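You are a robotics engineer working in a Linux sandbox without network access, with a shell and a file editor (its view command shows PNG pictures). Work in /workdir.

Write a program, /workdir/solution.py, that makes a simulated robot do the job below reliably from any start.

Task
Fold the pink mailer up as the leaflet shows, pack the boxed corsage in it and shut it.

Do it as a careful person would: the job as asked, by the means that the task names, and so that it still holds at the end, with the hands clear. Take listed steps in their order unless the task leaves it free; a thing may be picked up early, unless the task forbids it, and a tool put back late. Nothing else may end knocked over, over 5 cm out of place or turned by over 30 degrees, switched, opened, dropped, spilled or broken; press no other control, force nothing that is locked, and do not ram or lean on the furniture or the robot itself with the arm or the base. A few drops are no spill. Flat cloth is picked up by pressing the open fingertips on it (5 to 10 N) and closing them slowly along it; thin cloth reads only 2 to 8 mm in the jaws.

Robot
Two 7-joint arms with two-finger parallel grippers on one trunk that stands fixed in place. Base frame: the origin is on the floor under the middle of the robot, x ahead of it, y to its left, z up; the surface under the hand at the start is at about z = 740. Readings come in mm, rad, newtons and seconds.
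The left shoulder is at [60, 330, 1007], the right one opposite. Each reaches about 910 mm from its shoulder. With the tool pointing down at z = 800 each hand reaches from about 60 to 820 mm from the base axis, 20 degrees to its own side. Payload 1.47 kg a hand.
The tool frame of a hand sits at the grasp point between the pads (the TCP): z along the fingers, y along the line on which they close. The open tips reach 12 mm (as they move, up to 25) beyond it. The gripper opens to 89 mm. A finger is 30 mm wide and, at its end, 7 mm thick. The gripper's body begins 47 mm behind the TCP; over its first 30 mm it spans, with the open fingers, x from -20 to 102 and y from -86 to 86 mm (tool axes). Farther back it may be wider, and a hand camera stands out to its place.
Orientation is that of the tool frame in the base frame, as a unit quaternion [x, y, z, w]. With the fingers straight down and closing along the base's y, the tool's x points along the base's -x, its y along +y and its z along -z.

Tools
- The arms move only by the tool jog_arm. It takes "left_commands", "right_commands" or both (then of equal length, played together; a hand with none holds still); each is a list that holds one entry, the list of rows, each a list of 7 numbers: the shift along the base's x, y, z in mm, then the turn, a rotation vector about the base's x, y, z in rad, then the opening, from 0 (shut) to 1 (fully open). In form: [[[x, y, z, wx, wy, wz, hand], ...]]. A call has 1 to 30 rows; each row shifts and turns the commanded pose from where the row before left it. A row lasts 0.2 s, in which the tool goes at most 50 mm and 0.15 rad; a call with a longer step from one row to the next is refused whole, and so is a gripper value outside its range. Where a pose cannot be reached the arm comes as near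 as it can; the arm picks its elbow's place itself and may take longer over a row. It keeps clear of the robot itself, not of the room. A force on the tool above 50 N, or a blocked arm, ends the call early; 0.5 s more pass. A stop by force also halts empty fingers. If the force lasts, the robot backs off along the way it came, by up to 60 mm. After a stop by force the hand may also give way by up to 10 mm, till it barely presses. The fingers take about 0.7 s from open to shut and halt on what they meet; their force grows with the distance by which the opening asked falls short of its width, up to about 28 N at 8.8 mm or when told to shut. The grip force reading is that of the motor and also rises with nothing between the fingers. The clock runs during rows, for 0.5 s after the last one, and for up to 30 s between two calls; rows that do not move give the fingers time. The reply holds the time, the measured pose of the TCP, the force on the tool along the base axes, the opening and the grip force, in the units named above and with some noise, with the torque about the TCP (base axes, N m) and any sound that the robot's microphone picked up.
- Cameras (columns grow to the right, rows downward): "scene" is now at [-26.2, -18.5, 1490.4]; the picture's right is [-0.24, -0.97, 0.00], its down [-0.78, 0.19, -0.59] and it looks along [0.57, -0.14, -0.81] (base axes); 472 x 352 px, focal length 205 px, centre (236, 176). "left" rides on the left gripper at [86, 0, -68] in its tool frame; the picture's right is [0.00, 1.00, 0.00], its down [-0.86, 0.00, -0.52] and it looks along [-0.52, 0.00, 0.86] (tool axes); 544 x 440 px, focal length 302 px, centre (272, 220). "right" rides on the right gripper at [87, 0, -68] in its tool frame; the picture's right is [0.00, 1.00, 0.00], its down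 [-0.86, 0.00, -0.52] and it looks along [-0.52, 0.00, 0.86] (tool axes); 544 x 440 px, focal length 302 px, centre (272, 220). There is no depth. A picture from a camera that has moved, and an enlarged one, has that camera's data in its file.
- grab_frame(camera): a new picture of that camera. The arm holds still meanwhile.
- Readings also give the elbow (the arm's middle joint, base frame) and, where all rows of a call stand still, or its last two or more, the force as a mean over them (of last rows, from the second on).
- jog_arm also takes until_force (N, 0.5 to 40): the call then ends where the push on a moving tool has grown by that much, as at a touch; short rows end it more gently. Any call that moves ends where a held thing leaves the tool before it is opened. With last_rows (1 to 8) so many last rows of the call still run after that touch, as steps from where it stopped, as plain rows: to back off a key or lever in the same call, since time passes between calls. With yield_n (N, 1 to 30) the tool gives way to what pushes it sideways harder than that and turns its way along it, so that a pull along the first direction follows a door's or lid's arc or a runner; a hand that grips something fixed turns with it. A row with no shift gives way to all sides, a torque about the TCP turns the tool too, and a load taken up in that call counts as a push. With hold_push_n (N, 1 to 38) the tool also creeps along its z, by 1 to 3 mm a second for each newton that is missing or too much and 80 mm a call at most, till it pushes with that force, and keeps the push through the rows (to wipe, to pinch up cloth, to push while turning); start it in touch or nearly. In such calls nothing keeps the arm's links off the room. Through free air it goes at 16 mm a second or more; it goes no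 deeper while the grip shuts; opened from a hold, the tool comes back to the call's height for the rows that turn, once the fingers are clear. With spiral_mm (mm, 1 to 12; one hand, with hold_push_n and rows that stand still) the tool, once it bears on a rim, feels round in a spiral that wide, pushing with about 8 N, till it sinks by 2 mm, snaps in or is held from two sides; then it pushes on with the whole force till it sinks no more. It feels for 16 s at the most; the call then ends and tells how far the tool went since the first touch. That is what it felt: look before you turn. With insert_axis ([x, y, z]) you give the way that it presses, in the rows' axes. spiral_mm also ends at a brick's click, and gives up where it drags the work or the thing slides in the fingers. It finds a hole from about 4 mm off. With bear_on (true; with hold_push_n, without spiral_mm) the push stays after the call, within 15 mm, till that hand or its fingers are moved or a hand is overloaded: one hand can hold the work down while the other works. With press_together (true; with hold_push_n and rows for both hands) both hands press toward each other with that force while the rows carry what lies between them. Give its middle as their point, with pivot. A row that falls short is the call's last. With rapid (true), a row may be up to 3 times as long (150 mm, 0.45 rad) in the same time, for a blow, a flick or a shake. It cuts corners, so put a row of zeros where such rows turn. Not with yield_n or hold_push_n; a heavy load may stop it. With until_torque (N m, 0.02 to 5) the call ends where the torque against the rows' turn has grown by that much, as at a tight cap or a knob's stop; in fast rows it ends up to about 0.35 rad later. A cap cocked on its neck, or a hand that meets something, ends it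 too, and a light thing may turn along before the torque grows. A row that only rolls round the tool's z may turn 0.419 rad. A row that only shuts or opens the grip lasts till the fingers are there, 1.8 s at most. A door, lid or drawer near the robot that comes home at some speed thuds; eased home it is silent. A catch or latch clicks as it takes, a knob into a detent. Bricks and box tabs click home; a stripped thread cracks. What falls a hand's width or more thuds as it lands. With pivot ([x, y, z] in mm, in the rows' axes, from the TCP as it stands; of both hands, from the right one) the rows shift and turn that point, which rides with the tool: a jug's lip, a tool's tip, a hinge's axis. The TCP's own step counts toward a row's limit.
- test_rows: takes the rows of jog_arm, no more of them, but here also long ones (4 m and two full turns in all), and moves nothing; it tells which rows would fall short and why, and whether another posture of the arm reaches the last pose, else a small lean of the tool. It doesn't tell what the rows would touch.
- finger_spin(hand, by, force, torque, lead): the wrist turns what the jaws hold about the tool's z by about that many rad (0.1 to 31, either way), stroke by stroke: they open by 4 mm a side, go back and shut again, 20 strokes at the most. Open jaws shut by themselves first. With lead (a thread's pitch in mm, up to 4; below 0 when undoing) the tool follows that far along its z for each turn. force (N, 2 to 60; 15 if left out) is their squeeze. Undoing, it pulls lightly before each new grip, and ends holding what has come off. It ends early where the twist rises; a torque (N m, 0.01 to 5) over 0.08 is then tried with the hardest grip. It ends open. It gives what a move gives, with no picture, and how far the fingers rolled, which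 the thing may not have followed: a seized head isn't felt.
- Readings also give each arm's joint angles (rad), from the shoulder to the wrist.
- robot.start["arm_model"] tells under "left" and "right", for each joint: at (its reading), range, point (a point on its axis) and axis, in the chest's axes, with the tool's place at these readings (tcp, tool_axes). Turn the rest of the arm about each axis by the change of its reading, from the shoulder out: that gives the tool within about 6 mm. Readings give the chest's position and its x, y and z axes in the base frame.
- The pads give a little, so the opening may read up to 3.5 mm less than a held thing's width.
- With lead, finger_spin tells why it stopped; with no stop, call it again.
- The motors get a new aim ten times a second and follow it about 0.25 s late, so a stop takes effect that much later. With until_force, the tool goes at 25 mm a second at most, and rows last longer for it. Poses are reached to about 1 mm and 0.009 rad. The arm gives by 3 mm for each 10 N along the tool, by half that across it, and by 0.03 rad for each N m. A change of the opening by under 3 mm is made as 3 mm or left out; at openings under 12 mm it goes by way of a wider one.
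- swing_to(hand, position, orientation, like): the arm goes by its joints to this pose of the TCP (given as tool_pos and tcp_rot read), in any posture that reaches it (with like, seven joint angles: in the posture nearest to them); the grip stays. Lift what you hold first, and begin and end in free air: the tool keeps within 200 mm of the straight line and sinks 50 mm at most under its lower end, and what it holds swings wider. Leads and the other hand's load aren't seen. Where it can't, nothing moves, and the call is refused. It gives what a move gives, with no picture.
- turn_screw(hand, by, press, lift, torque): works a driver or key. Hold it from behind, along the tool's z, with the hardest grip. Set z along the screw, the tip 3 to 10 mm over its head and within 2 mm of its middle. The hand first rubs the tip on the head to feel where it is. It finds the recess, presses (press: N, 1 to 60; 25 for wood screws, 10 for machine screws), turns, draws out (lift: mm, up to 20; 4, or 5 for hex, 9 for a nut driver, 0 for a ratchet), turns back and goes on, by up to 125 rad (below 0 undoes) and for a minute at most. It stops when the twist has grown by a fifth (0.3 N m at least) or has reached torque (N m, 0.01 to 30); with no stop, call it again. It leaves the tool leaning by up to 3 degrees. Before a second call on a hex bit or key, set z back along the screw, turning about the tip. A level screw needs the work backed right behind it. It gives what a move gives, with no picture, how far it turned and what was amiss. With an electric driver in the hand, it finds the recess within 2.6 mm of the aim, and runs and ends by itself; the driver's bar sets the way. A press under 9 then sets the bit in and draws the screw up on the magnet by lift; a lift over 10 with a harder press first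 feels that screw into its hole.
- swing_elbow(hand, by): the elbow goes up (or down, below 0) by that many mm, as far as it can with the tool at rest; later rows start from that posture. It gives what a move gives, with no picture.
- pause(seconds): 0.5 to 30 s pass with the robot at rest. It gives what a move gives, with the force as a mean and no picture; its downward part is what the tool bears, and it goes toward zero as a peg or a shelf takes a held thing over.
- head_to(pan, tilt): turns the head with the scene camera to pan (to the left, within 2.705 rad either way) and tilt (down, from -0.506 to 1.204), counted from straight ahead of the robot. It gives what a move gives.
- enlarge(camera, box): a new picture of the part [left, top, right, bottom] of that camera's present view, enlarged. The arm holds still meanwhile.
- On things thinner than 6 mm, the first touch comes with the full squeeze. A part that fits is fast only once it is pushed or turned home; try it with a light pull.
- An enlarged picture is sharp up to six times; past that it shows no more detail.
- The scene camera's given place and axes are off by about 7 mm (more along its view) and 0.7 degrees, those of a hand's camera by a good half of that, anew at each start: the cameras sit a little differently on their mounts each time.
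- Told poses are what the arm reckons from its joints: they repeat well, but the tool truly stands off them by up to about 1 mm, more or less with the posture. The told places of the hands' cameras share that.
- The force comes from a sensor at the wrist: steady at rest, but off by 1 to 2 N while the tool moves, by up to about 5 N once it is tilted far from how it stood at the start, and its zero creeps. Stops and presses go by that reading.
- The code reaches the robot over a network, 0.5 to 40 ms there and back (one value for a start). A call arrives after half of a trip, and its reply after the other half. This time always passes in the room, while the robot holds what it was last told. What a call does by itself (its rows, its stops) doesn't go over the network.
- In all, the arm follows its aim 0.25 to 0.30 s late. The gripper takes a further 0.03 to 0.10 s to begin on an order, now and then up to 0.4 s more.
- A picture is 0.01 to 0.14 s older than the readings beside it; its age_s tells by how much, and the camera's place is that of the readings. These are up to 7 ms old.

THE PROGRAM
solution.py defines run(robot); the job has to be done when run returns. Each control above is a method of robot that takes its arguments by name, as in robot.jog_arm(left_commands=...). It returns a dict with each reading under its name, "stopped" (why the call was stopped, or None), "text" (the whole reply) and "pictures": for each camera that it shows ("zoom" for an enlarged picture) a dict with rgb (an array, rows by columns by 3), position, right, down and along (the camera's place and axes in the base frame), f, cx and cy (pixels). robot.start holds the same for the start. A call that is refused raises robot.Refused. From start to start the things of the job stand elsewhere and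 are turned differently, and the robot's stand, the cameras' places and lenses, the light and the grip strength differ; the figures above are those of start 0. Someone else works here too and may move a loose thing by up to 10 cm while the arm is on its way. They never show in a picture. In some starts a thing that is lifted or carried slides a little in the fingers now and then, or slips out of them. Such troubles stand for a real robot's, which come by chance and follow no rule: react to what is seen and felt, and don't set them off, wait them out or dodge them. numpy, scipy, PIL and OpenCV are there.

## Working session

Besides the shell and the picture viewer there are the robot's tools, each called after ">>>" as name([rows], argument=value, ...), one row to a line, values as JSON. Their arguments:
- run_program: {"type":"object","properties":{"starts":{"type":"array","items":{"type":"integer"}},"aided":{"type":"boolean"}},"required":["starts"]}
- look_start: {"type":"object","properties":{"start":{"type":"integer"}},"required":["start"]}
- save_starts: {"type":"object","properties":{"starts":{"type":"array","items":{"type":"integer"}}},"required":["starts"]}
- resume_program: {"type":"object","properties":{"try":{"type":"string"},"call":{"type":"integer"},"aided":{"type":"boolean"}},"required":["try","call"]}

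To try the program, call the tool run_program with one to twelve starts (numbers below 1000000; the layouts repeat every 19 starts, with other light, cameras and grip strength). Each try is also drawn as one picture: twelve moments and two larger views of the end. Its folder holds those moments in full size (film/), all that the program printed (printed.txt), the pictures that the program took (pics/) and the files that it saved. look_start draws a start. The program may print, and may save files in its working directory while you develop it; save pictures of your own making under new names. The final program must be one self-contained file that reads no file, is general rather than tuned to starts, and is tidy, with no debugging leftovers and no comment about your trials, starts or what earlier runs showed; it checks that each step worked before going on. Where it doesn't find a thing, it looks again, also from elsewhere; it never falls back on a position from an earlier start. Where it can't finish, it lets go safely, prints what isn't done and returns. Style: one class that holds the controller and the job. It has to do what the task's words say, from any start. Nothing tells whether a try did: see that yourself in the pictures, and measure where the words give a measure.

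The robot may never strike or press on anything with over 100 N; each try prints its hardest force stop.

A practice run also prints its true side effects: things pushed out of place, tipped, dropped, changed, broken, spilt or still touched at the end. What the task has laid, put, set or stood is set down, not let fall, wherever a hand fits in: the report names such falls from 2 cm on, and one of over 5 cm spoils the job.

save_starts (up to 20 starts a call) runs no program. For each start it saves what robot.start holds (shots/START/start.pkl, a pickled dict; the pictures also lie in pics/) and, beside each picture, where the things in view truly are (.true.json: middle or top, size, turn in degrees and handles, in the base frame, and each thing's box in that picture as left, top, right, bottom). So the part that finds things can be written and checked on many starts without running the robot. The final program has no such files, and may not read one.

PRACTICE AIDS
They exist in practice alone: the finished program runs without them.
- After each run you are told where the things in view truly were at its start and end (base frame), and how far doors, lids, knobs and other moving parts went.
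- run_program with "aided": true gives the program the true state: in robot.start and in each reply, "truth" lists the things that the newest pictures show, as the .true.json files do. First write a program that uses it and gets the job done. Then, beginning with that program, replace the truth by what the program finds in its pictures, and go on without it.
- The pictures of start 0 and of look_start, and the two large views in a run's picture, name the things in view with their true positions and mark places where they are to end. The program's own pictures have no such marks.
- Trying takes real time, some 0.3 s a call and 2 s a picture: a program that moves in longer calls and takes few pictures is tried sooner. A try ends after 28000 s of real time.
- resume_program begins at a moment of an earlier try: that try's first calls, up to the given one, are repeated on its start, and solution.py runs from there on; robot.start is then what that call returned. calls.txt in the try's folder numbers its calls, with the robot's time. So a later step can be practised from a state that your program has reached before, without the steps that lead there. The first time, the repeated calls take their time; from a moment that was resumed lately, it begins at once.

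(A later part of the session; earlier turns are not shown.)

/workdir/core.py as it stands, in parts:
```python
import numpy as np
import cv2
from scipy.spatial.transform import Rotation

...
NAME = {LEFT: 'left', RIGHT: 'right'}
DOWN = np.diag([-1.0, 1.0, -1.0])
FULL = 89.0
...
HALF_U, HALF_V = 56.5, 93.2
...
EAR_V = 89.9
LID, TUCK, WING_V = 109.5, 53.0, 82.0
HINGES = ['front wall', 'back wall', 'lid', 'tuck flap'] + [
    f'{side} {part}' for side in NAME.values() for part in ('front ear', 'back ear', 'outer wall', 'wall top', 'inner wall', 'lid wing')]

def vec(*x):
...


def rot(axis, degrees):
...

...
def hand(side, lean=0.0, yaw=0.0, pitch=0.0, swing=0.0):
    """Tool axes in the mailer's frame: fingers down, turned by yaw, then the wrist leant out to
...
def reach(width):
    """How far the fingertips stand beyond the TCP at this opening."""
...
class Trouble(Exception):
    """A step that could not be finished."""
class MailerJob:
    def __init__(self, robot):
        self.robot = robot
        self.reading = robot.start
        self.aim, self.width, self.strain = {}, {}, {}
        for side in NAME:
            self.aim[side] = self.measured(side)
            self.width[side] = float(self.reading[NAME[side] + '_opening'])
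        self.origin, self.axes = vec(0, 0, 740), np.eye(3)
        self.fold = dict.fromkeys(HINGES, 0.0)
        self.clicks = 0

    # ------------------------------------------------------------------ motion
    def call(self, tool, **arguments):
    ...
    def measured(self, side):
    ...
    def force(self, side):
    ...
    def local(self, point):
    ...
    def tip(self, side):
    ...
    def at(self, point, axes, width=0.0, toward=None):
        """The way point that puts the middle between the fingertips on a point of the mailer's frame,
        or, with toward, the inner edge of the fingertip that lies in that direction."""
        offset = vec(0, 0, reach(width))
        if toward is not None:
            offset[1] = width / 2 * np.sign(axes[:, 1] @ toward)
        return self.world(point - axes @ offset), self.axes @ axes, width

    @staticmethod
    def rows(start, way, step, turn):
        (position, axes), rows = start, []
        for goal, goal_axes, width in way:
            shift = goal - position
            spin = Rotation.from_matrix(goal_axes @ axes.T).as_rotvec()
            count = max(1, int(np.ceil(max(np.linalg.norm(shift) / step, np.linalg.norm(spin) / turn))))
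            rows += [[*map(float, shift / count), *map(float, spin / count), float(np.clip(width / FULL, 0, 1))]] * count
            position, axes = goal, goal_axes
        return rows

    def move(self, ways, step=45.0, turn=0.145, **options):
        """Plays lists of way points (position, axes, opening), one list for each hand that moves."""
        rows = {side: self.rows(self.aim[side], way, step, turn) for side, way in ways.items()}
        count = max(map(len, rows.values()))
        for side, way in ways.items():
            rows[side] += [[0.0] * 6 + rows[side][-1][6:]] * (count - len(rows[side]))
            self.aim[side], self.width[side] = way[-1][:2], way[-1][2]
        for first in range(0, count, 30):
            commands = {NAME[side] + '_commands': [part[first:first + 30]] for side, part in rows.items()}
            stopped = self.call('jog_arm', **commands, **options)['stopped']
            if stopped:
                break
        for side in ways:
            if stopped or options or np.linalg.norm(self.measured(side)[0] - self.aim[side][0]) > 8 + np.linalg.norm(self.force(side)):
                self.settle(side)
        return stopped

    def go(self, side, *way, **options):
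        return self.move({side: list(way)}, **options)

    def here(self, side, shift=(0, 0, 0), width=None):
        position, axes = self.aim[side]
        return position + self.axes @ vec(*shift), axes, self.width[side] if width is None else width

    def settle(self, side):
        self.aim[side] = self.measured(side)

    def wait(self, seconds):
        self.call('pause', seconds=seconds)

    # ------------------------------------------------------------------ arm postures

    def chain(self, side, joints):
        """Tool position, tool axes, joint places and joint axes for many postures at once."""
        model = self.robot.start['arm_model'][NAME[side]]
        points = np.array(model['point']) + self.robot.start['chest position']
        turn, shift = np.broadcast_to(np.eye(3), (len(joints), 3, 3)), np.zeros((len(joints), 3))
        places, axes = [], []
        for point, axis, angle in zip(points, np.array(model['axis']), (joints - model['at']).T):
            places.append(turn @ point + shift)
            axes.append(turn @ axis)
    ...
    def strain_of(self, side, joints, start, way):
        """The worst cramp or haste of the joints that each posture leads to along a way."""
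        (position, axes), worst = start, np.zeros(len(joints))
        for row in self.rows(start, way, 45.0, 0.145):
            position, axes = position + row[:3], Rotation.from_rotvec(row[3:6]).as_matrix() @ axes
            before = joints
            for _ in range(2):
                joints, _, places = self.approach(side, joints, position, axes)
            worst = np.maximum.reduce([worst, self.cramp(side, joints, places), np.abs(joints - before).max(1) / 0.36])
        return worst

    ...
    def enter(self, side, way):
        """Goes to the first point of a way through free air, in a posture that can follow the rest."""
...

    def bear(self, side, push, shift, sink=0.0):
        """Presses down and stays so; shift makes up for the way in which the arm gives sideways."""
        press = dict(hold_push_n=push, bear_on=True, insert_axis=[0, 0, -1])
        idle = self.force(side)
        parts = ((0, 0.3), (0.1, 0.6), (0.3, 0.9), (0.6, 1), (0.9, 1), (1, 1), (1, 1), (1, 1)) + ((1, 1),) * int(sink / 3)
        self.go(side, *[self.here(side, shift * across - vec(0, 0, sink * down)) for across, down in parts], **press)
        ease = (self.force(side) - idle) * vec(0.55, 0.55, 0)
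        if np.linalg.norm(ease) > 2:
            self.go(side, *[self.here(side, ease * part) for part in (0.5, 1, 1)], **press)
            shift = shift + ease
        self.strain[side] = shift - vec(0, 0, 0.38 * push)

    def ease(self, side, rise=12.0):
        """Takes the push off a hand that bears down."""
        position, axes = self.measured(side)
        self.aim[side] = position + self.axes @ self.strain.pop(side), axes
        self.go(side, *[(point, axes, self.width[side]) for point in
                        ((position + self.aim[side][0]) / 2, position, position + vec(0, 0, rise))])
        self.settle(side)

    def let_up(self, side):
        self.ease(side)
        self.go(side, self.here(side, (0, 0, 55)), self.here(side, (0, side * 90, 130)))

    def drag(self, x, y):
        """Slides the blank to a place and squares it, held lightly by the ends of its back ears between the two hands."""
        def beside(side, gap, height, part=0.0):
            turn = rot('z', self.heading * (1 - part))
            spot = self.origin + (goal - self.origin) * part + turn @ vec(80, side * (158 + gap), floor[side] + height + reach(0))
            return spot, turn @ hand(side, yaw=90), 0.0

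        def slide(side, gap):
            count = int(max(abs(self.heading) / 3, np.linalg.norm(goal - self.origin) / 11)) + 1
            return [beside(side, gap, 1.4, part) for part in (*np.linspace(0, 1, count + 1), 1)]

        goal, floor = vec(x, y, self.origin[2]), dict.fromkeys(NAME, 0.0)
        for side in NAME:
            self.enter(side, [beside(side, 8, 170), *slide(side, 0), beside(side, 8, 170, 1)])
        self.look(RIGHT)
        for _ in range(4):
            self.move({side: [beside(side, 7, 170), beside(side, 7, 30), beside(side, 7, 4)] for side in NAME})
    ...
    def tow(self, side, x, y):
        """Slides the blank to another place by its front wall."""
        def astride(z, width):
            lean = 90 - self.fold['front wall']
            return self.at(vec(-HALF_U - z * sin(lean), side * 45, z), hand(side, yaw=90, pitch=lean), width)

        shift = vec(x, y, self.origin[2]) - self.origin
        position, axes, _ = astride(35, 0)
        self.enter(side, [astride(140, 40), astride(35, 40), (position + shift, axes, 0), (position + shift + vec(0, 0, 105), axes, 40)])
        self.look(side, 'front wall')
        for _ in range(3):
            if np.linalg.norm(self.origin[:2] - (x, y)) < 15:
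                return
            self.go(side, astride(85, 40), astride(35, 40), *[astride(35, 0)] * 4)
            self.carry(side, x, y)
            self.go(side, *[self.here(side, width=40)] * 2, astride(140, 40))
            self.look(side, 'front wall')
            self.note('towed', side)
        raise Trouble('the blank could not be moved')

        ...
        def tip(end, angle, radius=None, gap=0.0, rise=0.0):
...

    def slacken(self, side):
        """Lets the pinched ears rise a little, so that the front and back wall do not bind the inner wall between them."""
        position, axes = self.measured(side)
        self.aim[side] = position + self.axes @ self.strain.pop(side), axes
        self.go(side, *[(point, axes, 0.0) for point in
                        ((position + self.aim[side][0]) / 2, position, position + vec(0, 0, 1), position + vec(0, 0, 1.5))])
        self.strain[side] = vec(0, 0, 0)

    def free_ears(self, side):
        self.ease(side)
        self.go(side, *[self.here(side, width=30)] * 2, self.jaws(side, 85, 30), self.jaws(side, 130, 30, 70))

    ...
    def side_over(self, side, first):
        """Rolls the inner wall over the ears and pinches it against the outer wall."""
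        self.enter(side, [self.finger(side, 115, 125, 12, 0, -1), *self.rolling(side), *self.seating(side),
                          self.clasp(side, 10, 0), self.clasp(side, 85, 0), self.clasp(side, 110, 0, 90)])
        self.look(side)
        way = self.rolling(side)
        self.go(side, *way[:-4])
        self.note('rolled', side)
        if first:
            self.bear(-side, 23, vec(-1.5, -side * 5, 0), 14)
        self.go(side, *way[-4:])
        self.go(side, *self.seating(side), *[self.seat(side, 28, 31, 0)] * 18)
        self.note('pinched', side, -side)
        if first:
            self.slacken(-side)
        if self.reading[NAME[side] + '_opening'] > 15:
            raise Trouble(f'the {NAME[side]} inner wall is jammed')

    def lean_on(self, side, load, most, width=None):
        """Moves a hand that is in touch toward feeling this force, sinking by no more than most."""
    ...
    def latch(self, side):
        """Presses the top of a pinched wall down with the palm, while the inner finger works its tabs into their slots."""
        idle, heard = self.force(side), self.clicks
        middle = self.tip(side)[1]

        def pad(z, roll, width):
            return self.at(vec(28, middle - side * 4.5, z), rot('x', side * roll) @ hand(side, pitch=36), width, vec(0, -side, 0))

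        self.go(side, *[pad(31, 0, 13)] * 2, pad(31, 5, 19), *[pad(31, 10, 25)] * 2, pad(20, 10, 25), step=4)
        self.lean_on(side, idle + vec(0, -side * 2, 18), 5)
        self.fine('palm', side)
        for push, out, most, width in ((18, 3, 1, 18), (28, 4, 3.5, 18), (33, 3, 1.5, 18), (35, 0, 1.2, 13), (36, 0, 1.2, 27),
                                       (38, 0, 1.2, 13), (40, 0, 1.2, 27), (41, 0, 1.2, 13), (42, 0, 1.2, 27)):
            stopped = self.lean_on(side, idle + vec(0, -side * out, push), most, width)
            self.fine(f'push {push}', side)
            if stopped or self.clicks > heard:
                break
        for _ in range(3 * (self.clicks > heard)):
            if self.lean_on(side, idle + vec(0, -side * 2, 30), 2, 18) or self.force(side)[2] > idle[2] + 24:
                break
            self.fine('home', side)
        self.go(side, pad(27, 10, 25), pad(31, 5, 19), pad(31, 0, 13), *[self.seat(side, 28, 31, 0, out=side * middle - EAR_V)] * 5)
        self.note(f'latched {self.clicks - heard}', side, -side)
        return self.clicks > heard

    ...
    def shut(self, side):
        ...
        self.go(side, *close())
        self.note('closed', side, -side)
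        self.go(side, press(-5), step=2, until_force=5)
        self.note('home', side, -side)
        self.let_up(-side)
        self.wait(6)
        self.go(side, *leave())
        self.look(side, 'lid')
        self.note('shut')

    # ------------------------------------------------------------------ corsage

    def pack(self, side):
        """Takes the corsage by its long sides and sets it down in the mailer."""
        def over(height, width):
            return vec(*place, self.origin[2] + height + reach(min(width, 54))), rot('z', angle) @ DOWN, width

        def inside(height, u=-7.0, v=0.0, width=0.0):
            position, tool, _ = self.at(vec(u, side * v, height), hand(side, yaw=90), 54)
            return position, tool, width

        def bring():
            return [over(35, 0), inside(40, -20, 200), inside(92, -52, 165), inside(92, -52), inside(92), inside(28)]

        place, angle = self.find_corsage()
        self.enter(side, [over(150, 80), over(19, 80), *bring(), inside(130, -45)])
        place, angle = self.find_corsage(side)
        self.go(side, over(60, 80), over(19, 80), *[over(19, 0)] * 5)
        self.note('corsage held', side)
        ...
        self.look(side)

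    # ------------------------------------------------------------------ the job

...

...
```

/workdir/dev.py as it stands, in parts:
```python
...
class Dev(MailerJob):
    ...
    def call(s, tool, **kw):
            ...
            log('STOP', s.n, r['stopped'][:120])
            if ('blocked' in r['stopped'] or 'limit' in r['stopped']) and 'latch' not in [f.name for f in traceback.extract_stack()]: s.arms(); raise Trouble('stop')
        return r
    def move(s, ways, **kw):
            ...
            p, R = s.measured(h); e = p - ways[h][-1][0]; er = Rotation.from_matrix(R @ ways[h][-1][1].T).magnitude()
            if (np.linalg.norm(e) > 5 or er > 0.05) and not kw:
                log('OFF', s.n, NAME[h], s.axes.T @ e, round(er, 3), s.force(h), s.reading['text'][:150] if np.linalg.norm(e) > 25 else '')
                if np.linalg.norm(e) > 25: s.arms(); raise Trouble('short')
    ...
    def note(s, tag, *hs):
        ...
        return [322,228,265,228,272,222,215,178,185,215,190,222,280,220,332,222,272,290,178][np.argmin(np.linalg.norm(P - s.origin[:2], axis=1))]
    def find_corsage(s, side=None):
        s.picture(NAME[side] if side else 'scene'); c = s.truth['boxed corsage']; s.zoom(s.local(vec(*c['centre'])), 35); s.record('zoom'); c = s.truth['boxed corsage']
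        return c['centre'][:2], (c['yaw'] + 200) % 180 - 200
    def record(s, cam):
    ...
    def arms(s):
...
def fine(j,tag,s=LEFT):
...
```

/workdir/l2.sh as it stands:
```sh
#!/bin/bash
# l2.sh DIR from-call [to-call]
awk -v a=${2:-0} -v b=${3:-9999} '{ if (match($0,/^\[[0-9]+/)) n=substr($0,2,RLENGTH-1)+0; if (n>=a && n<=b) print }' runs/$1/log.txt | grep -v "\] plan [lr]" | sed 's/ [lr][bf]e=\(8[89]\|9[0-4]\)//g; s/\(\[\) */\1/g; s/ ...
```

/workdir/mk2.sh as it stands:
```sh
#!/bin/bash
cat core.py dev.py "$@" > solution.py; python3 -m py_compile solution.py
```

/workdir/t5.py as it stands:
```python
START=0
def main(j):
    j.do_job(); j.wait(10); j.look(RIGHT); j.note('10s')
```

```bash
cd /workdir && cp core.py core_v3.py && python3 - <<'EOF'
s=open('core.py').read()
def sub(a,b,new):
    global s
    i=s.index(a); j=s.index(b,i); s=s[:i]+new+s[j:]
s=s.replace("import numpy as np\nimport cv2\n","import re\n\nimport cv2\nimport numpy as np\n")
s=s.replace("self.aim, self.width, self.strain = {}, {}, {}","self.aim, self.width, self.strain, self.holds = {}, {}, {}, {}")
s=s.replace("        self.clicks = 0\n","        self.clicks = self.overloads = 0\n")
sub("    @staticmethod\n    def rows(","    def go(self",'''    @staticmethod
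    def divide(start, way, step, turn):
        """Way points so close together that each is one row."""
        (position, axes), points = start, []
        for goal, goal_axes, width in way:
            spin = Rotation.from_matrix(goal_axes @ axes.T).as_rotvec()
            count = max(1, int(np.ceil(max(np.linalg.norm(goal - position) / step, np.linalg.norm(spin) / turn))))
            points += [(position + (goal - position) * part, Rotation.from_rotvec(spin * part).as_matrix() @ axes, width)
                       for part in np.arange(1, count + 1) / count]
            position, axes = goal, goal_axes
        return points

    def rows(self, side, points):
        rows = []
        for position, axes, width in points:
            spin = Rotation.from_matrix(axes @ self.aim[side][1].T).as_rotvec()
            rows.append([*map(float, position - self.aim[side][0]), *map(float, spin), float(np.clip(width / FULL, 0, 1))])
            self.aim[side], self.width[side] = (position, axes), width
        return rows

    def move(self, ways, step=45.0, turn=0.145, **options):
        """Plays lists of way points (position, axes, opening), one list for each hand that moves.
        Gives the reason if the hands were stopped by what they met."""
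        while True:
            ways = {side: self.divide(self.aim[side], way, step, turn) for side, way in ways.items()}
            count = max(map(len, ways.values()))
            ways = {side: way + way[-1:] * (count - len(way)) for side, way in ways.items()}
            commands = {NAME[side] + '_commands': [self.rows(side, way[:30])] for side, way in ways.items()}
            stopped, done = self.call('jog_arm', **commands, **options)['stopped'], 30
            for side in ways:
                if stopped or options or np.linalg.norm(self.measured(side)[0] - self.aim[side][0]) > 8 + np.linalg.norm(self.force(side)):
                    self.settle(side)
            if stopped:
                where = re.search(r'row (\\d+) \\((\\w+) hand', stopped)
                if 'limit' in stopped:
                    self.renew_holds()
                if not where or where[2] in map(NAME.get, ways) and 'left the tool' not in stopped:
                    return stopped
                done = int(where[1])
            if done >= count:
                return None
            ways = {side: way[done:] for side, way in ways.items()}

''')
s=s.replace('''        (position, axes), worst = start, np.zeros(len(joints))
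        for row in self.rows(start, way, 45.0, 0.145):
            position, axes = position + row[:3], Rotation.from_rotvec(row[3:6]).as_matrix() @ axes
            before = joints''','''        worst = np.zeros(len(joints))
        for position, axes, _ in self.divide(start, way, 45.0, 0.145):
            before = joints''')
sub("    def bear(self","    def let_up",'''    def bear(self, side, push, shift, sink=0.0):
        """Presses down and stays so; shift makes up for the way in which the arm gives sideways."""
        press = dict(hold_push_n=push, bear_on=True, insert_axis=[0, 0, -1])
        touch, idle, overloads = self.here(side), self.force(side), self.overloads
        load = [self.here(side, shift * across - vec(0, 0, sink * min(1, 2 * down) + (1 + 0.22 * push) * down))
                for across, down in ((0, 0.15), (0.15, 0.35), (0.4, 0.6), (0.7, 0.85), (0.9, 1), (1, 1))]
        self.go(side, *load, step=4)
        self.go(side, *[self.here(side)] * 5, **press)
        ease = (self.force(side) - idle) * vec(0.55, 0.55, 0)
        if np.linalg.norm(ease) > 2:
            self.go(side, *[self.here(side, ease * part) for part in (0.5, 1, 1)], **press)
        else:
            ease *= 0
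        self.holds[side], self.strain[side] = (touch, push, shift, sink), shift + ease - vec(0, 0, 0.38 * push)
        if self.overloads > overloads:
            self.renew_hold(side)

    def renew_hold(self, side):
        touch, *press = self.holds.pop(side)
        self.settle(side)
        self.go(side, touch, touch, step=5)
        self.bear(side, *press)
        self.note('hold renewed', side)

    def renew_holds(self):
        """An overload of either hand ends every push that was left on."""
        self.overloads += 1
        if self.overloads > 12:
            raise Trouble('the hands are overloaded again and again')
        for side in list(self.holds):
            self.renew_hold(side)

    def ease(self, side, rise=12.0):
        """Takes the push off a hand that bears down."""
        position, axes = self.measured(side)
        self.holds.pop(side, None)
        self.aim[side] = position + self.axes @ self.strain.pop(side, vec(0, 0, 0)), axes
        self.go(side, *[(point, axes, self.width[side]) for point in
                        ((position + self.aim[side][0]) / 2, position, position + vec(0, 0, rise))])
        self.settle(side)

''')
sub("    def slacken(self","    def free_ears","")
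s=s.replace("            self.slacken(-side)\n","            self.ease(-side, 1.5)\n")
s=s.replace('''        self.go(side, astride(85, 40), astride(35, 40)''','''        self.go(side, astride(85, 40), astride(35, 40)''')
s=s.replace('''        position, axes, _ = astride(35, 0)
''','''        position, axes, _ = astride(35, 0)
        self.go(-side, self.here(-side, (0, max(shift[1], 0), 0)))
''')
s=s.replace('''((18, 3, 1, 18), (28, 4, 3.5, 18), (33, 3, 1.5, 18), (35, 0, 1.2, 13), (36, 0, 1.2, 27),
                                       (38, 0, 1.2, 13), (40, 0, 1.2, 27), (41, 0, 1.2, 13), (42, 0, 1.2, 27)):''','''((18, 3, 3, 18), (28, 4, 4, 18), (30, 3, 3, 18), (32, 0, 2, 13), (33, 0, 2, 27),
                                       (34, 0, 2, 13), (36, 0, 2, 27), (37, 0, 2, 13), (38, 0, 2, 27)):''')
s=s.replace('''        for _ in range(3 * (self.clicks > heard)):
            if self.lean_on(side, idle + vec(0, -side * 2, 30), 2, 18) or self.force(side)[2] > idle[2] + 24:
                break
            self.fine('home', side)
''','''        for _ in range(5 * (self.clicks > heard)):
            stopped = self.lean_on(side, idle + vec(0, -side * 2, 33), 2.5, 20)
            self.fine('home', side)
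            if stopped or self.force(side)[2] > idle[2] + 26:
                break
''')
sub("    def pack(self","    # ------------------------------------------------------------------ the job",'''    def over_floor(self, side, height, u=-7.0, v=0.0, width=0.0):
        """The hand that holds the corsage, squared to the mailer."""
        position, axes, _ = self.at(vec(u, side * v, height), hand(side, yaw=90), CORSAGE[1])
        return position, axes, width

    def pick(self, side, place, angle):
        """Takes the corsage by its long sides and brings it over the mailer; tells whether it is still held."""
        def over(height, width):
            return vec(*place[:2], place[2] + height + reach(min(width, CORSAGE[1]))), rot('z', angle) @ DOWN, width

        def bring():
            return [over(35, 0)] + [self.over_floor(side, *point) for point in ((40, -20, 200), (92, -52, 165), (92, -52), (92,))]

        packed = self.within(place, HALF_U, HALF_V)
        wide = 66 if packed else 80
        if not packed:
            self.enter(side, [over(150, wide), over(19, wide), *bring(), self.over_floor(side, 28), self.over_floor(side, 130, -45)])
            place, angle = self.find_corsage(side)
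        self.go(side, over(110, wide), over(60, wide), over(19, wide), *[over(19, 0)] * 5)
        self.note('corsage held', side)
        if self.holds_corsage(side):
            self.go(side, *[over(35, 0)] if packed else bring())
        if not self.holds_corsage(side):
            self.go(side, *[self.here(side, width=wide)] * 2, self.here(side, (0, 0, 130 - self.tip(side)[2]), wide))
            return False
        return True

    def holds_corsage(self, side):
        return abs(self.reading[NAME[side] + '_opening'] - CORSAGE[1]) < 6

    def within(self, place, u, v):
        return all(np.abs(self.local(place)[:2]) < (u, v))

    def set_down(self, side):
        """Lowers the corsage onto the middle of the floor, wherever it has slid to in the fingers."""
        place, _ = self.find_corsage(side, held=True)
        v = np.clip(side * (self.tip(side) - self.local(place))[1], -30, 30)
        self.go(side, self.over_floor(side, self.tip(side)[2], v=v))
        self.go(side, self.over_floor(side, 10, v=v), step=3, until_force=4)
        self.note(f'corsage down {v:.1f}', side)
        if self.tip(side)[2] > 45:
            raise Trouble('the corsage does not go into the mailer')
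        self.go(side, *[self.here(side, width=62)] * 3, self.over_floor(side, 85, v=v, width=62), self.over_floor(side, 130, -45, width=62))

    def pack(self, side):
        place, angle = self.find_corsage()
        for _ in range(5):
            if self.pick(side, place, angle):
                self.set_down(side)
            place, angle = self.find_corsage(side)
            self.note(f'corsage at {self.local(place)} {angle:.0f}')
            if self.within(place, 17, 16):
                return
        raise Trouble('the corsage is not in the mailer')

''')
s=s.replace("LID, TUCK, WING_V = 109.5, 53.0, 82.0\n","LID, TUCK, WING_V = 109.5, 53.0, 82.0\nCORSAGE = (94.0, 54.0, 34.0)\n")
s=s.replace("""        self.note('shut')
""","""        self.note('shut')
        if self.lid < 82:
            raise Trouble('the lid does not stay shut')
""")
open('core.py','w').write(s)
d=open('dev.py').read()
d=d.replace("""            if ('blocked' in r['stopped'] or 'limit' in r['stopped']) and 'latch' not in [f.name for f in traceback.extract_stack()]: s.arms(); raise Trouble('stop')
""","")
d=d.replace("""    def find_corsage(s, side=None):""","""    def find_corsage(s, side=None, held=False):""")
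d=d.replace("return c['centre'][:2], (c['yaw'] + 200) % 180 - 200","return vec(*c['centre']) - (0, 0, 17), (c['yaw'] + 200) % 180 - 200")
d=d.replace("and not kw:\n","and not kw and not st:\n")
open('dev.py','w').write(d)
EOF
grep -n "rows(\|strain\[" k5.py; grep -n "truth\|find_corsage\|def " k5.py | head -30
```

```text
5:def segdist(a,b,c,d):
10:    def __init__(s,i=3):
13:    def upd(s,h):
16:    def gap(s):
19:    def look(s,h,*hs):
23:    def picture(s,c): pass
24:    def survey(s):
26:    def find_corsage(s,side=None): return CORS[s.i],s.ca
27:    def latch(s,h): MailerJob.latch(s,h); return True
28:    def fine(s,*a): pass
29:    def note(s,t,*a):
31:    def rec(s,h,dq=0):
33:    def call(s,tool,**k):
48:    def do(s,name,*a,**k):
58:    def place(s,x,y,a): s.origin=vec(x,y,740); s.axes=rot('z',a)
```

```bash
cd /workdir; ./mk2.sh t5.py
```

```text
(no output)
```

>>> run_program(starts=[10,14,24,37], aided=true)

```text
start 10: the program ran to its end; ended at 492 s after 357 calls; force stops 0; side effects: none; picture: runs/081_start10/film.png
truly, at the start (base frame, mm): pink mailer middle [292.0, 52.0, 741.0], turned -98.0 degrees; boxed corsage middle [477.0, -224.0, 757.0], turned 97.0 degrees; pink mailer inside top [296.0, 51.0, 743.0], turned -98.0 degrees; pink mailer tuck flap middle [541.0, 17.0, 741.0], turned to -0.0 degrees (shut 90.0, open 0.0); pink mailer right lid wing middle [447.0, -75.0, 741.0], turned to 0.0 degrees (shut 90.0, open 0.0); pink mailer left back ear middle [392.0, 154.0, 741.0], turned to 0.0 degrees (shut 90.0, open 0.0); pink mailer left outer wall middle [310.0, 174.0, 741.0], turned to -0.0 degrees (shut 90.0, open 0.0); pink mailer back wall middle [378.0, 40.0, 741.0], turned to -0.0 degrees (shut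 90.0, open 0.0); mailer leaflet middle [759.0, 112.0, 873.0], turned -74.0 degrees; pink mailer left wall top middle [314.0, 206.0, 741.0], turned to 0.0 degrees (shut 90.0, open 0.0); pink mailer left lid wing middle [476.0, 130.0, 741.0], turned to 0.0 degrees (shut 90.0, open 0.0); pink mailer left inner wall middle [319.0, 238.0, 741.0], turned to 0.0 degrees (shut 90.0, open 0.0); pink mailer lid middle [461.0, 28.0, 741.0], turned to -0.0 degrees (shut 90.0, open 0.0); pink mailer left front ear middle [225.0, 177.0, 741.0], turned to -0.0 degrees (shut 90.0, open 0.0); pink mailer front wall middle [207.0, 64.0, 741.0], turned to 0.0 degrees (shut 90.0, open 0.0); pink mailer right back ear middle [360.0, -74.0, 741.0], turned to 0.0 degrees (shut 90.0, open 0.0)
truly, at the end (base frame, mm): pink mailer middle [420.0, 137.0, 741.0], turned -89.0 degrees; boxed corsage middle [414.0, 137.0, 760.0], turned 91.0 degrees; pink mailer right wall top middle [422.0, 47.0, 801.0], turned to 86.8 degrees (shut 90.0, open 0.0); pink mailer right outer wall middle [422.0, 44.0, 771.0], turned to 89.5 degrees (shut 90.0, open 0.0); pink mailer right lid wing middle [422.0, 55.0, 776.0], turned to 89.0 degrees (shut 90.0, open 0.0); pink mailer right inner wall middle [422.0, 51.0, 772.0], turned to 92.5 degrees (shut 90.0, open 0.0); pink mailer right back ear middle [453.0, 47.0, 769.0], turned to 89.5 degrees (shut 90.0, open 0.0); pink mailer left wall top middle [419.0, 227.0, 801.0], turned to 87.6 degrees (shut 90.0, open 0.0); pink mailer lid middle [421.0, 137.0, 798.0], turned to 91.3 degrees (shut 90.0, open 0.0); pink mailer left outer wall middle [419.0, 231.0, 771.0], turned to 89.5 degrees (shut 90.0, open 0.0); pink mailer left lid wing middle [419.0, 219.0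, 777.0], turned to 89.0 degrees (shut 90.0, open 0.0); pink mailer left inner wall middle [419.0, 223.0, 772.0], turned to 91.7 degrees (shut 90.0, open 0.0); pink mailer front wall middle [363.0, 136.0, 771.0], turned to 89.3 degrees (shut 90.0, open 0.0); pink mailer tuck flap middle [366.0, 136.0, 770.0], turned to 88.3 degrees (shut 90.0, open 0.0); pink mailer back wall middle [476.0, 138.0, 771.0], turned to 91.1 degrees (shut 90.0, open 0.0); mailer leaflet middle [759.0, 112.0, 873.0], turned -74.0 degrees
truly, parts that move: pink mailer tuck flap turns from 90 (shut) to 0 (open) degrees: -0 at the start, -0 to 111.5 on the way, 88.3 at the end; pink mailer right lid wing turns from 90 (shut) to 0 (open) degrees: 0 at the start, -2.7 to 147.8 on the way, 89 at the end; pink mailer left back ear turns from 90 (shut) to 0 (open) degrees: 0 at the start, -3.6 to 157.6 on the way, 89.5 at the end; pink mailer left outer wall turns from 90 (shut) to 0 (open) degrees: -0 at the start, -1.1 to 90.5 on the way, 89.5 at the end; pink mailer back wall turns from 90 (shut) to 0 (open) degrees: -0 at the start, -0 to 137.1 on the way, 91.1 at the end; pink mailer left wall top turns from 90 (shut) to 0 (open) degrees: 0 at the start, 0 to 94.8 on the way, 87.6 at the end; pink mailer left lid wing turns from 90 (shut) to 0 (open) degrees: 0 at the start, -0.9 to 150.9 on the way, 89 at the end; pink mailer left inner wall turns from 90 (shut) to 0 (open) degrees: 0 at the start, 0 to 131.9 on the way, 91.7 at the end

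start 14: the program ran to its end; ended at 486 s after 351 calls; force stops 0; side effects: none; picture: runs/081_start14/film.png
truly, at the start (base frame, mm): pink mailer middle [440.0, -24.0, 741.0], turned -69.0 degrees; boxed corsage middle [650.0, -208.0, 757.0], turned -139.0 degrees; pink mailer inside top [443.0, -22.0, 743.0], turned -69.0 degrees; pink mailer left back ear middle [478.0, 114.0, 741.0], turned to 0.0 degrees (shut 90.0, open 0.0); pink mailer left wall top middle [384.0, 122.0, 741.0], turned to 0.0 degrees (shut 90.0, open 0.0); pink mailer left outer wall middle [396.0, 91.0, 741.0], turned to -0.0 degrees (shut 90.0, open 0.0); pink mailer left inner wall middle [373.0, 152.0, 741.0], turned to 0.0 degrees (shut 90.0, open 0.0); pink mailer left lid wing middle [563.0, 134.0, 741.0], turned to 0.0 degrees (shut 90.0, open 0.0); pink mailer left front ear middle [320.0, 54.0, 741.0], turned to -0.0 degrees (shut 90.0, open 0.0); pink mailer back wall middle [520.0, 7.0, 741.0], turned to -0.0 degrees (shut 90.0, open 0.0); pink mailer lid middle [599.0, 37.0, 741.0], turned to -0.0 degrees (shut 90.0, open 0.0); pink mailer front wall middle [359.0, -54.0, 741.0], turned to 0.0 degrees (shut 90.0, open 0.0); pink mailer right front ear middle [401.0, -161.0, 741.0], turned to -0.0 degrees (shut 90.0, open 0.0); pink mailer right inner wall middle [506.0, -200.0, 741.0], turned to 0.0 degrees (shut 90.0, open 0.0); pink mailer right wall top middle [495.0, -169.0, 741.0], turned to 0.0 degrees (shut 90.0, open 0.0); pink mailer right outer wall middle [483.0, -139.0, 741.0], turned to -0.0 degrees (shut 90.0, open 0.0)
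truly, at the end (base frame, mm): pink mailer middle [418.0, 138.0, 741.0], turned -89.0 degrees; boxed corsage middle [411.0, 138.0, 760.0], turned -89.0 degrees; pink mailer right wall top middle [420.0, 48.0, 801.0], turned to 86.3 degrees (shut 90.0, open 0.0); pink mailer right outer wall middle [420.0, 44.0, 771.0], turned to 89.5 degrees (shut 90.0, open 0.0); pink mailer right lid wing middle [420.0, 55.0, 776.0], turned to 89.0 degrees (shut 90.0, open 0.0); pink mailer right front ear middle [388.0, 47.0, 770.0], turned to 89.5 degrees (shut 90.0, open 0.0); pink mailer right inner wall middle [420.0, 51.0, 772.0], turned to 93.0 degrees (shut 90.0, open 0.0); pink mailer right back ear middle [451.0, 48.0, 769.0], turned to 89.5 degrees (shut 90.0, open 0.0); pink mailer left wall top middle [417.0, 228.0, 801.0], turned to 90.0 degrees (shut 90.0, open 0.0); pink mailer lid middle [419.0, 138.0, 798.0], turned to 91.2 degrees (shut 90.0, open 0.0); pink mailer left outer wall middle [417.0, 231.0, 771.0], turned to 89.5 degrees (shut 90.0, open 0.0); pink mailer left lid wing middle [417.0, 220.0, 777.0], turned to 89.0 degrees (shut 90.0, open 0.0); pink mailer left inner wall middle [417.0, 224.0, 772.0], turned to 89.3 degrees (shut 90.0, open 0.0); pink mailer front wall middle [361.0, 137.0, 771.0], turned to 89.3 degrees (shut 90.0, open 0.0); pink mailer tuck flap middle [364.0, 137.0, 770.0], turned to 88.3 degrees (shut 90.0, open 0.0); pink mailer back wall middle [474.0, 139.0, 771.0], turned to 91.2 degrees (shut 90.0, open 0.0)
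truly, parts that move: pink mailer left back ear turns from 90 (shut) to 0 (open) degrees: 0 at the start, -3.3 to 156.4 on the way, 89.5 at the end; pink mailer left wall top turns from 90 (shut) to 0 (open) degrees: 0 at the start, 0 to 94.8 on the way, 90 at the end; pink mailer left outer wall turns from 90 (shut) to 0 (open) degrees: -0 at the start, -1.4 to 90.5 on the way, 89.5 at the end; pink mailer left inner wall turns from 90 (shut) to 0 (open) degrees: 0 at the start, 0 to 131.6 on the way, 89.3 at the end; pink mailer left lid wing turns from 90 (shut) to 0 (open) degrees: 0 at the start, -0.8 to 147.9 on the way, 89 at the end; pink mailer left front ear turns from 90 (shut) to 0 (open) degrees: -0 at the start, -10 to 158.5 on the way, 89.5 at the end; pink mailer back wall turns from 90 (shut) to 0 (open) degrees: -0 at the start, -0 to 136.9 on the way, 91.2 at the end; pink mailer lid turns from 90 (shut) to 0 (open) degrees: -0 at the start, -54.4 to 91.2 on the way, 91.2 at the end

start 24: the program ran to its end; ended at 508 s after 363 calls; force stops 0; side effects: none; picture: runs/081_start24/film.png
truly, at the start (base frame, mm): pink mailer middle [427.0, 211.0, 741.0], turned -71.0 degrees; boxed corsage middle [498.0, -137.0, 757.0], turned -13.0 degrees; pink mailer inside top [430.0, 212.0, 743.0], turned -71.0 degrees; pink mailer left outer wall middle [386.0, 327.0, 741.0], turned to -0.0 degrees (shut 90.0, open 0.0); pink mailer front wall middle [346.0, 183.0, 741.0], turned to 0.0 degrees (shut 90.0, open 0.0); pink mailer left front ear middle [309.0, 292.0, 741.0], turned to -0.0 degrees (shut 90.0, open 0.0); pink mailer left wall top middle [375.0, 358.0, 741.0], turned to 0.0 degrees (shut 90.0, open 0.0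); pink mailer right front ear middle [384.0, 75.0, 741.0], turned to -0.0 degrees (shut 90.0, open 0.0); pink mailer right inner wall middle [488.0, 33.0, 741.0], turned to 0.0 degrees (shut 90.0, open 0.0); pink mailer back wall middle [508.0, 239.0, 741.0], turned to -0.0 degrees (shut 90.0, open 0.0); pink mailer left back ear middle [469.0, 347.0, 741.0], turned to 0.0 degrees (shut 90.0, open 0.0); pink mailer right wall top middle [478.0, 64.0, 741.0], turned to 0.0 degrees (shut 90.0, open 0.0); pink mailer left inner wall middle [365.0, 389.0, 741.0], turned to 0.0 degrees (shut 90.0, open 0.0); pink mailer right outer wall middle [467.0, 95.0, 741.0], turned to -0.0 degrees (shut 90.0, open 0.0); pink mailer right back ear middle [544.0, 131.0, 741.0], turned to 0.0 degrees (shut 90.0, open 0.0); pink mailer lid middle [588.0, 267.0, 741.0], turned to -0.0 degrees (shut 90.0, open 0.0)
truly, at the end (base frame, mm): pink mailer middle [422.0, 129.0, 741.0], turned -89.0 degrees; boxed corsage middle [414.0, 129.0, 760.0], turned 91.0 degrees; pink mailer right wall top middle [423.0, 38.0, 801.0], turned to 87.0 degrees (shut 90.0, open 0.0); pink mailer right lid wing middle [424.0, 46.0, 776.0], turned to 89.0 degrees (shut 90.0, open 0.0); pink mailer right outer wall middle [423.0, 35.0, 771.0], turned to 89.5 degrees (shut 90.0, open 0.0); pink mailer right front ear middle [391.0, 38.0, 770.0], turned to 89.5 degrees (shut 90.0, open 0.0); pink mailer right inner wall middle [423.0, 42.0, 772.0], turned to 92.3 degrees (shut 90.0, open 0.0); pink mailer right back ear middle [454.0, 39.0, 769.0], turned to 89.5 degrees (shut 90.0, open 0.0); pink mailer left wall top middle [420.0, 219.0, 801.0], turned to 87.6 degrees (shut 90.0, open 0.0); pink mailer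 lid middle [422.0, 129.0, 798.0], turned to 91.5 degrees (shut 90.0, open 0.0); pink mailer left outer wall middle [420.0, 222.0, 771.0], turned to 89.5 degrees (shut 90.0, open 0.0); pink mailer left lid wing middle [421.0, 211.0, 777.0], turned to 89.0 degrees (shut 90.0, open 0.0); pink mailer left inner wall middle [420.0, 215.0, 772.0], turned to 91.7 degrees (shut 90.0, open 0.0); pink mailer front wall middle [365.0, 128.0, 771.0], turned to 89.4 degrees (shut 90.0, open 0.0); pink mailer tuck flap middle [368.0, 128.0, 770.0], turned to 88.0 degrees (shut 90.0, open 0.0); pink mailer back wall middle [478.0, 130.0, 771.0], turned to 90.9 degrees (shut 90.0, open 0.0)
truly, parts that move: pink mailer left outer wall turns from 90 (shut) to 0 (open) degrees: -0 at the start, -0.5 to 90.5 on the way, 89.5 at the end; pink mailer front wall turns from 90 (shut) to 0 (open) degrees: 0 at the start, 0 to 139.5 on the way, 89.4 at the end; pink mailer left front ear turns from 90 (shut) to 0 (open) degrees: -0 at the start, -9.6 to 157.1 on the way, 89.5 at the end; pink mailer left wall top turns from 90 (shut) to 0 (open) degrees: 0 at the start, 0 to 94.8 on the way, 87.6 at the end; pink mailer right front ear turns from 90 (shut) to 0 (open) degrees: -0 at the start, -9.6 to 157.4 on the way, 89.5 at the end; pink mailer right inner wall turns from 90 (shut) to 0 (open) degrees: 0 at the start, 0 to 131 on the way, 92.3 at the end; pink mailer back wall turns from 90 (shut) to 0 (open) degrees: -0 at the start, -0 to 135.7 on the way, 90.9 at the end; pink mailer left back ear turns from 90 (shut) to 0 (open) degrees: 0 at the start, -1.7 to 157.2 on the way, 89.5 at the end

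start 37: the program ran to its end; ended at 487 s after 353 calls; force stops 0; side effects: none; picture: runs/081_start37/film.png
truly, at the start (base frame, mm): pink mailer middle [345.0, 194.0, 741.0], turned -51.0 degrees; boxed corsage middle [436.0, -190.0, 757.0], turned 82.0 degrees; pink mailer inside top [348.0, 196.0, 743.0], turned -51.0 degrees; pink mailer right inner wall middle [463.0, 47.0, 741.0], turned to 0.0 degrees (shut 90.0, open 0.0); pink mailer right wall top middle [443.0, 72.0, 741.0], turned to 0.0 degrees (shut 90.0, open 0.0); pink mailer right front ear middle [351.0, 51.0, 741.0], turned to -0.0 degrees (shut 90.0, open 0.0); pink mailer tuck flap middle [541.0, 351.0, 741.0], turned to -0.0 degrees (shut 90.0, open 0.0); pink mailer lid middle [478.0, 301.0, 741.0], turned to -0.0 degrees (shut 90.0, open 0.0); pink mailer right outer wall middle [422.0, 98.0, 741.0], turned to -0.0 degrees (shut 90.0, open 0.0); pink mailer left lid wing middle [413.0, 382.0, 741.0], turned to 0.0 degrees (shut 90.0, open 0.0); pink mailer back wall middle [412.0, 248.0, 741.0], turned to -0.0 degrees (shut 90.0, open 0.0); pink mailer right lid wing middle [543.0, 221.0, 741.0], turned to 0.0 degrees (shut 90.0, open 0.0); pink mailer left back ear middle [339.0, 336.0, 741.0], turned to 0.0 degrees (shut 90.0, open 0.0); pink mailer right back ear middle [483.0, 158.0, 741.0], turned to 0.0 degrees (shut 90.0, open 0.0); pink mailer front wall middle [278.0, 140.0, 741.0], turned to 0.0 degrees (shut 90.0, open 0.0); pink mailer left outer wall middle [268.0, 290.0, 741.0], turned to -0.0 degrees (shut 90.0, open 0.0)
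truly, at the end (base frame, mm): pink mailer middle [424.0, 136.0, 741.0], turned -90.0 degrees; boxed corsage middle [416.0, 137.0, 760.0], turned 89.0 degrees; pink mailer right wall top middle [423.0, 46.0, 801.0], turned to 87.2 degrees (shut 90.0, open 0.0); pink mailer right outer wall middle [423.0, 43.0, 771.0], turned to 89.5 degrees (shut 90.0, open 0.0); pink mailer right lid wing middle [424.0, 54.0, 776.0], turned to 89.0 degrees (shut 90.0, open 0.0); pink mailer right front ear middle [391.0, 46.0, 770.0], turned to 89.5 degrees (shut 90.0, open 0.0); pink mailer right inner wall middle [423.0, 50.0, 772.0], turned to 92.1 degrees (shut 90.0, open 0.0); pink mailer right back ear middle [454.0, 46.0, 769.0], turned to 89.5 degrees (shut 90.0, open 0.0); pink mailer left wall top middle [424.0, 227.0, 801.0], turned to 88.7 degrees (shut 90.0, open 0.0); pink mailer lid middle [424.0, 136.0, 798.0], turned to 91.4 degrees (shut 90.0, open 0.0); pink mailer left outer wall middle [424.0, 230.0, 771.0], turned to 89.5 degrees (shut 90.0, open 0.0); pink mailer left lid wing middle [425.0, 219.0, 777.0], turned to 89.0 degrees (shut 90.0, open 0.0); pink mailer left inner wall middle [424.0, 223.0, 772.0], turned to 90.6 degrees (shut 90.0, open 0.0); pink mailer front wall middle [367.0, 137.0, 771.0], turned to 89.4 degrees (shut 90.0, open 0.0); pink mailer tuck flap middle [370.0, 137.0, 770.0], turned to 88.1 degrees (shut 90.0, open 0.0); pink mailer back wall middle [480.0, 136.0, 771.0], turned to 91.0 degrees (shut 90.0, open 0.0)
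truly, parts that move: pink mailer right inner wall turns from 90 (shut) to 0 (open) degrees: 0 at the start, 0 to 132.5 on the way, 92.1 at the end; pink mailer right wall top turns from 90 (shut) to 0 (open) degrees: 0 at the start, 0 to 94.8 on the way, 87.2 at the end; pink mailer right front ear turns from 90 (shut) to 0 (open) degrees: -0 at the start, -9.1 to 157.2 on the way, 89.5 at the end; pink mailer tuck flap turns from 90 (shut) to 0 (open) degrees: -0 at the start, -0 to 110.4 on the way, 88.1 at the end; pink mailer lid turns from 90 (shut) to 0 (open) degrees: -0 at the start, -54.2 to 91.4 on the way, 91.4 at the end; pink mailer right outer wall turns from 90 (shut) to 0 (open) degrees: -0 at the start, -0.1 to 90.6 on the way, 89.5 at the end; pink mailer left lid wing turns from 90 (shut) to 0 (open) degrees: 0 at the start, -0.5 to 148.3 on the way, 89 at the end; pink mailer back wall turns from 90 (shut) to 0 (open) degrees: -0 at the start, -0 to 136.8 on the way, 91 at the end
```

```bash
cd /workdir; cp core.py core_v4.py; for s in 10 14 24 37; do echo == $s; ./l2.sh 081_start$s 0 | grep -E "STOP|ELBOW|refused|renew|flicked|latched|click|corsage|drag miss" | sed 's/T \[[^]]*\] //; s/other.*\]//; s/ [lr]\[[^]]*\] F\[[^]]*\]//g' | cut -c1-75 | grep -v "held thing" | tr '\n' ';' | sed 's/ [a-z]*=-\?[0-9]*//g' | cut -c1-900; echo; done; cat rect.py; cat runs/081_start10/pics/007_zoom.json; echo; cat runs/081_start10/pics/010_left.json
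```

```text
== 10
[41 48s] drag miss [-0.9 0. 0. ] 0.0 ;[56 67s] flicked 0.1 w89 | d[2.2 -0. ] 0.7 ;[74 92s] flicked -0.1 w89 | d[-0.2 0. ] -0.2 ;[178 243s] flicked 0.2 w66 | d[0.8 1.2] -0.1 ;[207 280] push 32 [27. -95.9 19.2] F [-0.8 2.6 19.6] w 16.9 g 7.4 89.9 80.1;[212 287s] latched 2 w10 w3 | d[1.5 -1.3] 0.7 TILT1 ;[235 314s] flicked 0.6 w66 | d[0. -2.] -0.1 ;[257 341] push 28 [27.7 94.7 20.1] F [-1.9 -5.8 22.8] w 18.7 g 2.2 89.7 82.;[260 345s] latched 2 w10 w9 | d[1.2 2. ] -0.2 TILT1 ;[315 428s] corsage held w44;[318 432s] corsage at [36.1 -304.2 0. ] -88;[322 435s] corsage held w54;[327 444s] corsage down 0.6 w54 ri;[330 447s] corsage at [-6.8 -0.7 3. ] -89;

== 14
[40 44s] drag miss [-1.9 -0.7 0. ] 0.6 ;[56 64s] flicked 0.4 w89 | d[2.4 -0. ] 1.2 ;[74 91s] flicked 0.2 w89 | d[-0.8 0. ] -0.2 ;[180 242s] flicked 0.3 w65 | d[0.3 1. ] 0.0 ;[208 276] push 30 [28.2 -94.7 20. ] F [0.1 6.6 16.4] w 18.1 g 0.7 89.7 80.6;[213 283s] latched 2 w10 w3 | d[-0.1 0.7] 0.1 TILT1 ;[236 311s] flicked 0.7 w65 | d[0.5 -1.9] -;[258 337] push 28 [27.5 95. 20.5] F [1.1 -11.1 18.7] w 19.1 g 4.0 89.6 82.7;[261 342s] latched 2 w10 w9 | d[-0.7 3. ] 0.2 TIL;[316 428s] corsage held w54;[321 439s] corsage down 1.6 w54 rw;[324 441s] corsage at [-6.8 0.1 3. ] -89 ;

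== 24
[39 45s] drag miss [0.6 -0.1 0. ] 0.3 ;[54 63s] flicked -0.2 w88 | d[1. -0.] -0.0 ;[61 69s] flicked 0.1 w88 ;[68 76s] flicked 0.2 w89 | d[2. 0.2] 1.2 ;[86 100s] flicked 0.1 w88 | d[-1. 0.2] -0.6 ;[191 258s] flicked 0.5 w64 | d[0.2 1. ] 0.2 ;[221 296] push 33 [27.1 -95. 18.8] F [-0. 3. 21.3] w 27.3 g 0.1 89.6 88.7 1;[224 301s] latched 2 w9 w3 | d[1.6 0.3] 0.4 TILT1 ;[247 328s] flicked 0.5 w64 | d[0.6 -2.3] -0.3 ;[269 354] push 28 [28.4 95.1 19.8] F [-2.4 -6.1 23.2] w 18.9 g 2.4 89.6 83.;[272 359s] latched 2 w9 w9 | d[0.2 1.8] 0.2 TILT1 ;[327 446s] corsage held w54;[332 458s] corsage down 0.0 w54 rl;[335 461s] corsage at [-7.6 -0.9 3. ] -89;

== 37
[38 44s] drag miss [0.6 -1.1 0. ] 0.3 ;[53 60s] flicked 0.8 w89 | d[1.2 -0.4] 0.4 ;[71 87s] flicked 0.6 w89 ;[78 93s] flicked 0.6 w89 | d[-1. 0.4] -0.1 ;[183 249s] flicked 0.5 w65 | d[0. 0.8] 0.0 ;[211 283] push 30 [26. -95.4 20.1] F [2.6 6.9 16.6] w 18.1 g 0.1 89.6 80.6 ;[216 290s] latched 2 w10 w3 | d[2.8 -1.4] 0.4 TI;[238 316s] flicked 0.2 w65 | d[0.3 -1.8] -0.1 ;[259 340] push 28 [27.9 94.9 19.5] F [-0.4 -6.5 19.9] w 18.4 g 1.5 89.6 81.;[262 345s] latched 2 w10 w9 | d[0.6 2.6] -0.4 TILT2 ;[317 430s] corsage held w54;[322 440s] corsage down -0.8 w54 r;[325 442s] corsage at [-6.4 0.4 3. ] -90 ;

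import json, cv2, numpy as np, pickle, sys
def load(f):
    c=json.load(open(f[:-4]+'.json')); c={k:np.array(v) for k,v in c.items()}; c['rgb']=cv2.imread(f)[:,:,::-1]; return c
def proj(c,P):
    d=P-c['position']; z=d@c['along']
    return np.stack([c['cx']+c['f']*(d@c['right'])/z, c['cy']+c['f']*(d@c['down'])/z],-1)
if __name__=='__main__':
    x,y,a=pickle.load(open('poses.pkl','rb'))[7]
    S=3.2
    us=np.arange(290,-130,-1/S); vs=np.arange(230,-230,-1/S)
    V,U=np.meshgrid(vs,us)
    P=np.stack([x+U*np.cos(a)-V*np.sin(a),y+U*np.sin(a)+V*np.cos(a),0*U+743],-1)
    c=load('runs/003_start7/pics/008_zoom.png')
    m=proj(c,P).astype(np.float32)
    im=cv2.remap(np.ascontiguousarray(c['rgb'][:,:,::-1]),m[...,0]-.5,m[...,1]-.5,cv2.INTER_CUBIC)
    for u in range(-120,290,20):
        r=int((290-u)*S); cv2.line(im,(0,r),(im.shape[1],r),(255,255,0) if u%100==0 else (90,90,60),1); cv2.putText(im,str(u),(0,r),0,.45,(0,255,255))
    for v in range(-220,230,20):
        r=int((230-v)*S); cv2.line(im,(r,0),(r,im.shape[0]),(255,255,0) if v%100==0 else (90,90,60),1); cv2.putText(im,str(v),(r,12),0,.45,(0,255,255))
    cv2.imwrite('pics/z.png',im)
{"position": [-27.7, 16.5, 1482.8], "right": [0.2161, -0.9764, 0.0], "down": [-0.8212, -0.1818, -0.5409], "along": [0.5281, 0.1169, -0.8411], "f": 509.7, "cx": 200.2, "cy": 129.2, "age_s": 0.054}
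{"position": [259.7, 0.5, 1048.1], "right": [-0.5771, 0.8167, -0.0019], "down": [0.6975, 0.494, 0.519], "along": [0.4248, 0.2982, -0.8548], "f": 302.2, "cx": 272.0, "cy": 220.0, "age_s": 0.034}
```

>>> save_starts(starts=[100,101,102,103,104,105,106,107,108,109,110,111,112,113,114,115,116,117,118,119])

```text
shots/100: start.pkl, pics/000_scene.true.json, pics/000_right.true.json, pics/000_left.true.json
shots/101: start.pkl, pics/000_scene.true.json, pics/000_right.true.json, pics/000_left.true.json
shots/102: start.pkl, pics/000_scene.true.json, pics/000_right.true.json, pics/000_left.true.json
shots/103: start.pkl, pics/000_scene.true.json, pics/000_right.true.json, pics/000_left.true.json
shots/104: start.pkl, pics/000_scene.true.json, pics/000_right.true.json, pics/000_left.true.json
shots/105: start.pkl, pics/000_scene.true.json, pics/000_right.true.json, pics/000_left.true.json
shots/106: start.pkl, pics/000_scene.true.json, pics/000_right.true.json, pics/000_left.true.json
shots/107: start.pkl, pics/000_scene.true.json, pics/000_right.true.json, pics/000_left.true.json
shots/108: start.pkl, pics/000_scene.true.json, pics/000_right.true.json, pics/000_left.true.json
shots/109: start.pkl, pics/000_scene.true.json, pics/000_right.true.json, pics/000_left.true.json
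shots/110: start.pkl, pics/000_scene.true.json, pics/000_right.true.json, pics/000_left.true.json
shots/111: start.pkl, pics/000_scene.true.json, pics/000_right.true.json, pics/000_left.true.json
shots/112: start.pkl, pics/000_scene.true.json, pics/000_right.true.json, pics/000_left.true.json
shots/113: start.pkl, pics/000_scene.true.json, pics/000_right.true.json, pics/000_left.true.json
shots/114: start.pkl, pics/000_scene.true.json, pics/000_right.true.json, pics/000_left.true.json
shots/115: start.pkl, pics/000_scene.true.json, pics/000_right.true.json, pics/000_left.true.json
shots/116: start.pkl, pics/000_scene.true.json, pics/000_right.true.json, pics/000_left.true.json
shots/117: start.pkl, pics/000_scene.true.json, pics/000_right.true.json, pics/000_left.true.json
shots/118: start.pkl, pics/000_scene.true.json, pics/000_right.true.json, pics/000_left.true.json
shots/119: start.pkl, pics/000_scene.true.json, pics/000_right.true.json, pics/000_left.true.json
```

```bash
cd /workdir && python3 mont.py -c 5 -w 330 $(for s in $(seq 100 119); do echo shots/$s/pics/000_scene.png; done)
```

```text
(no output)
```

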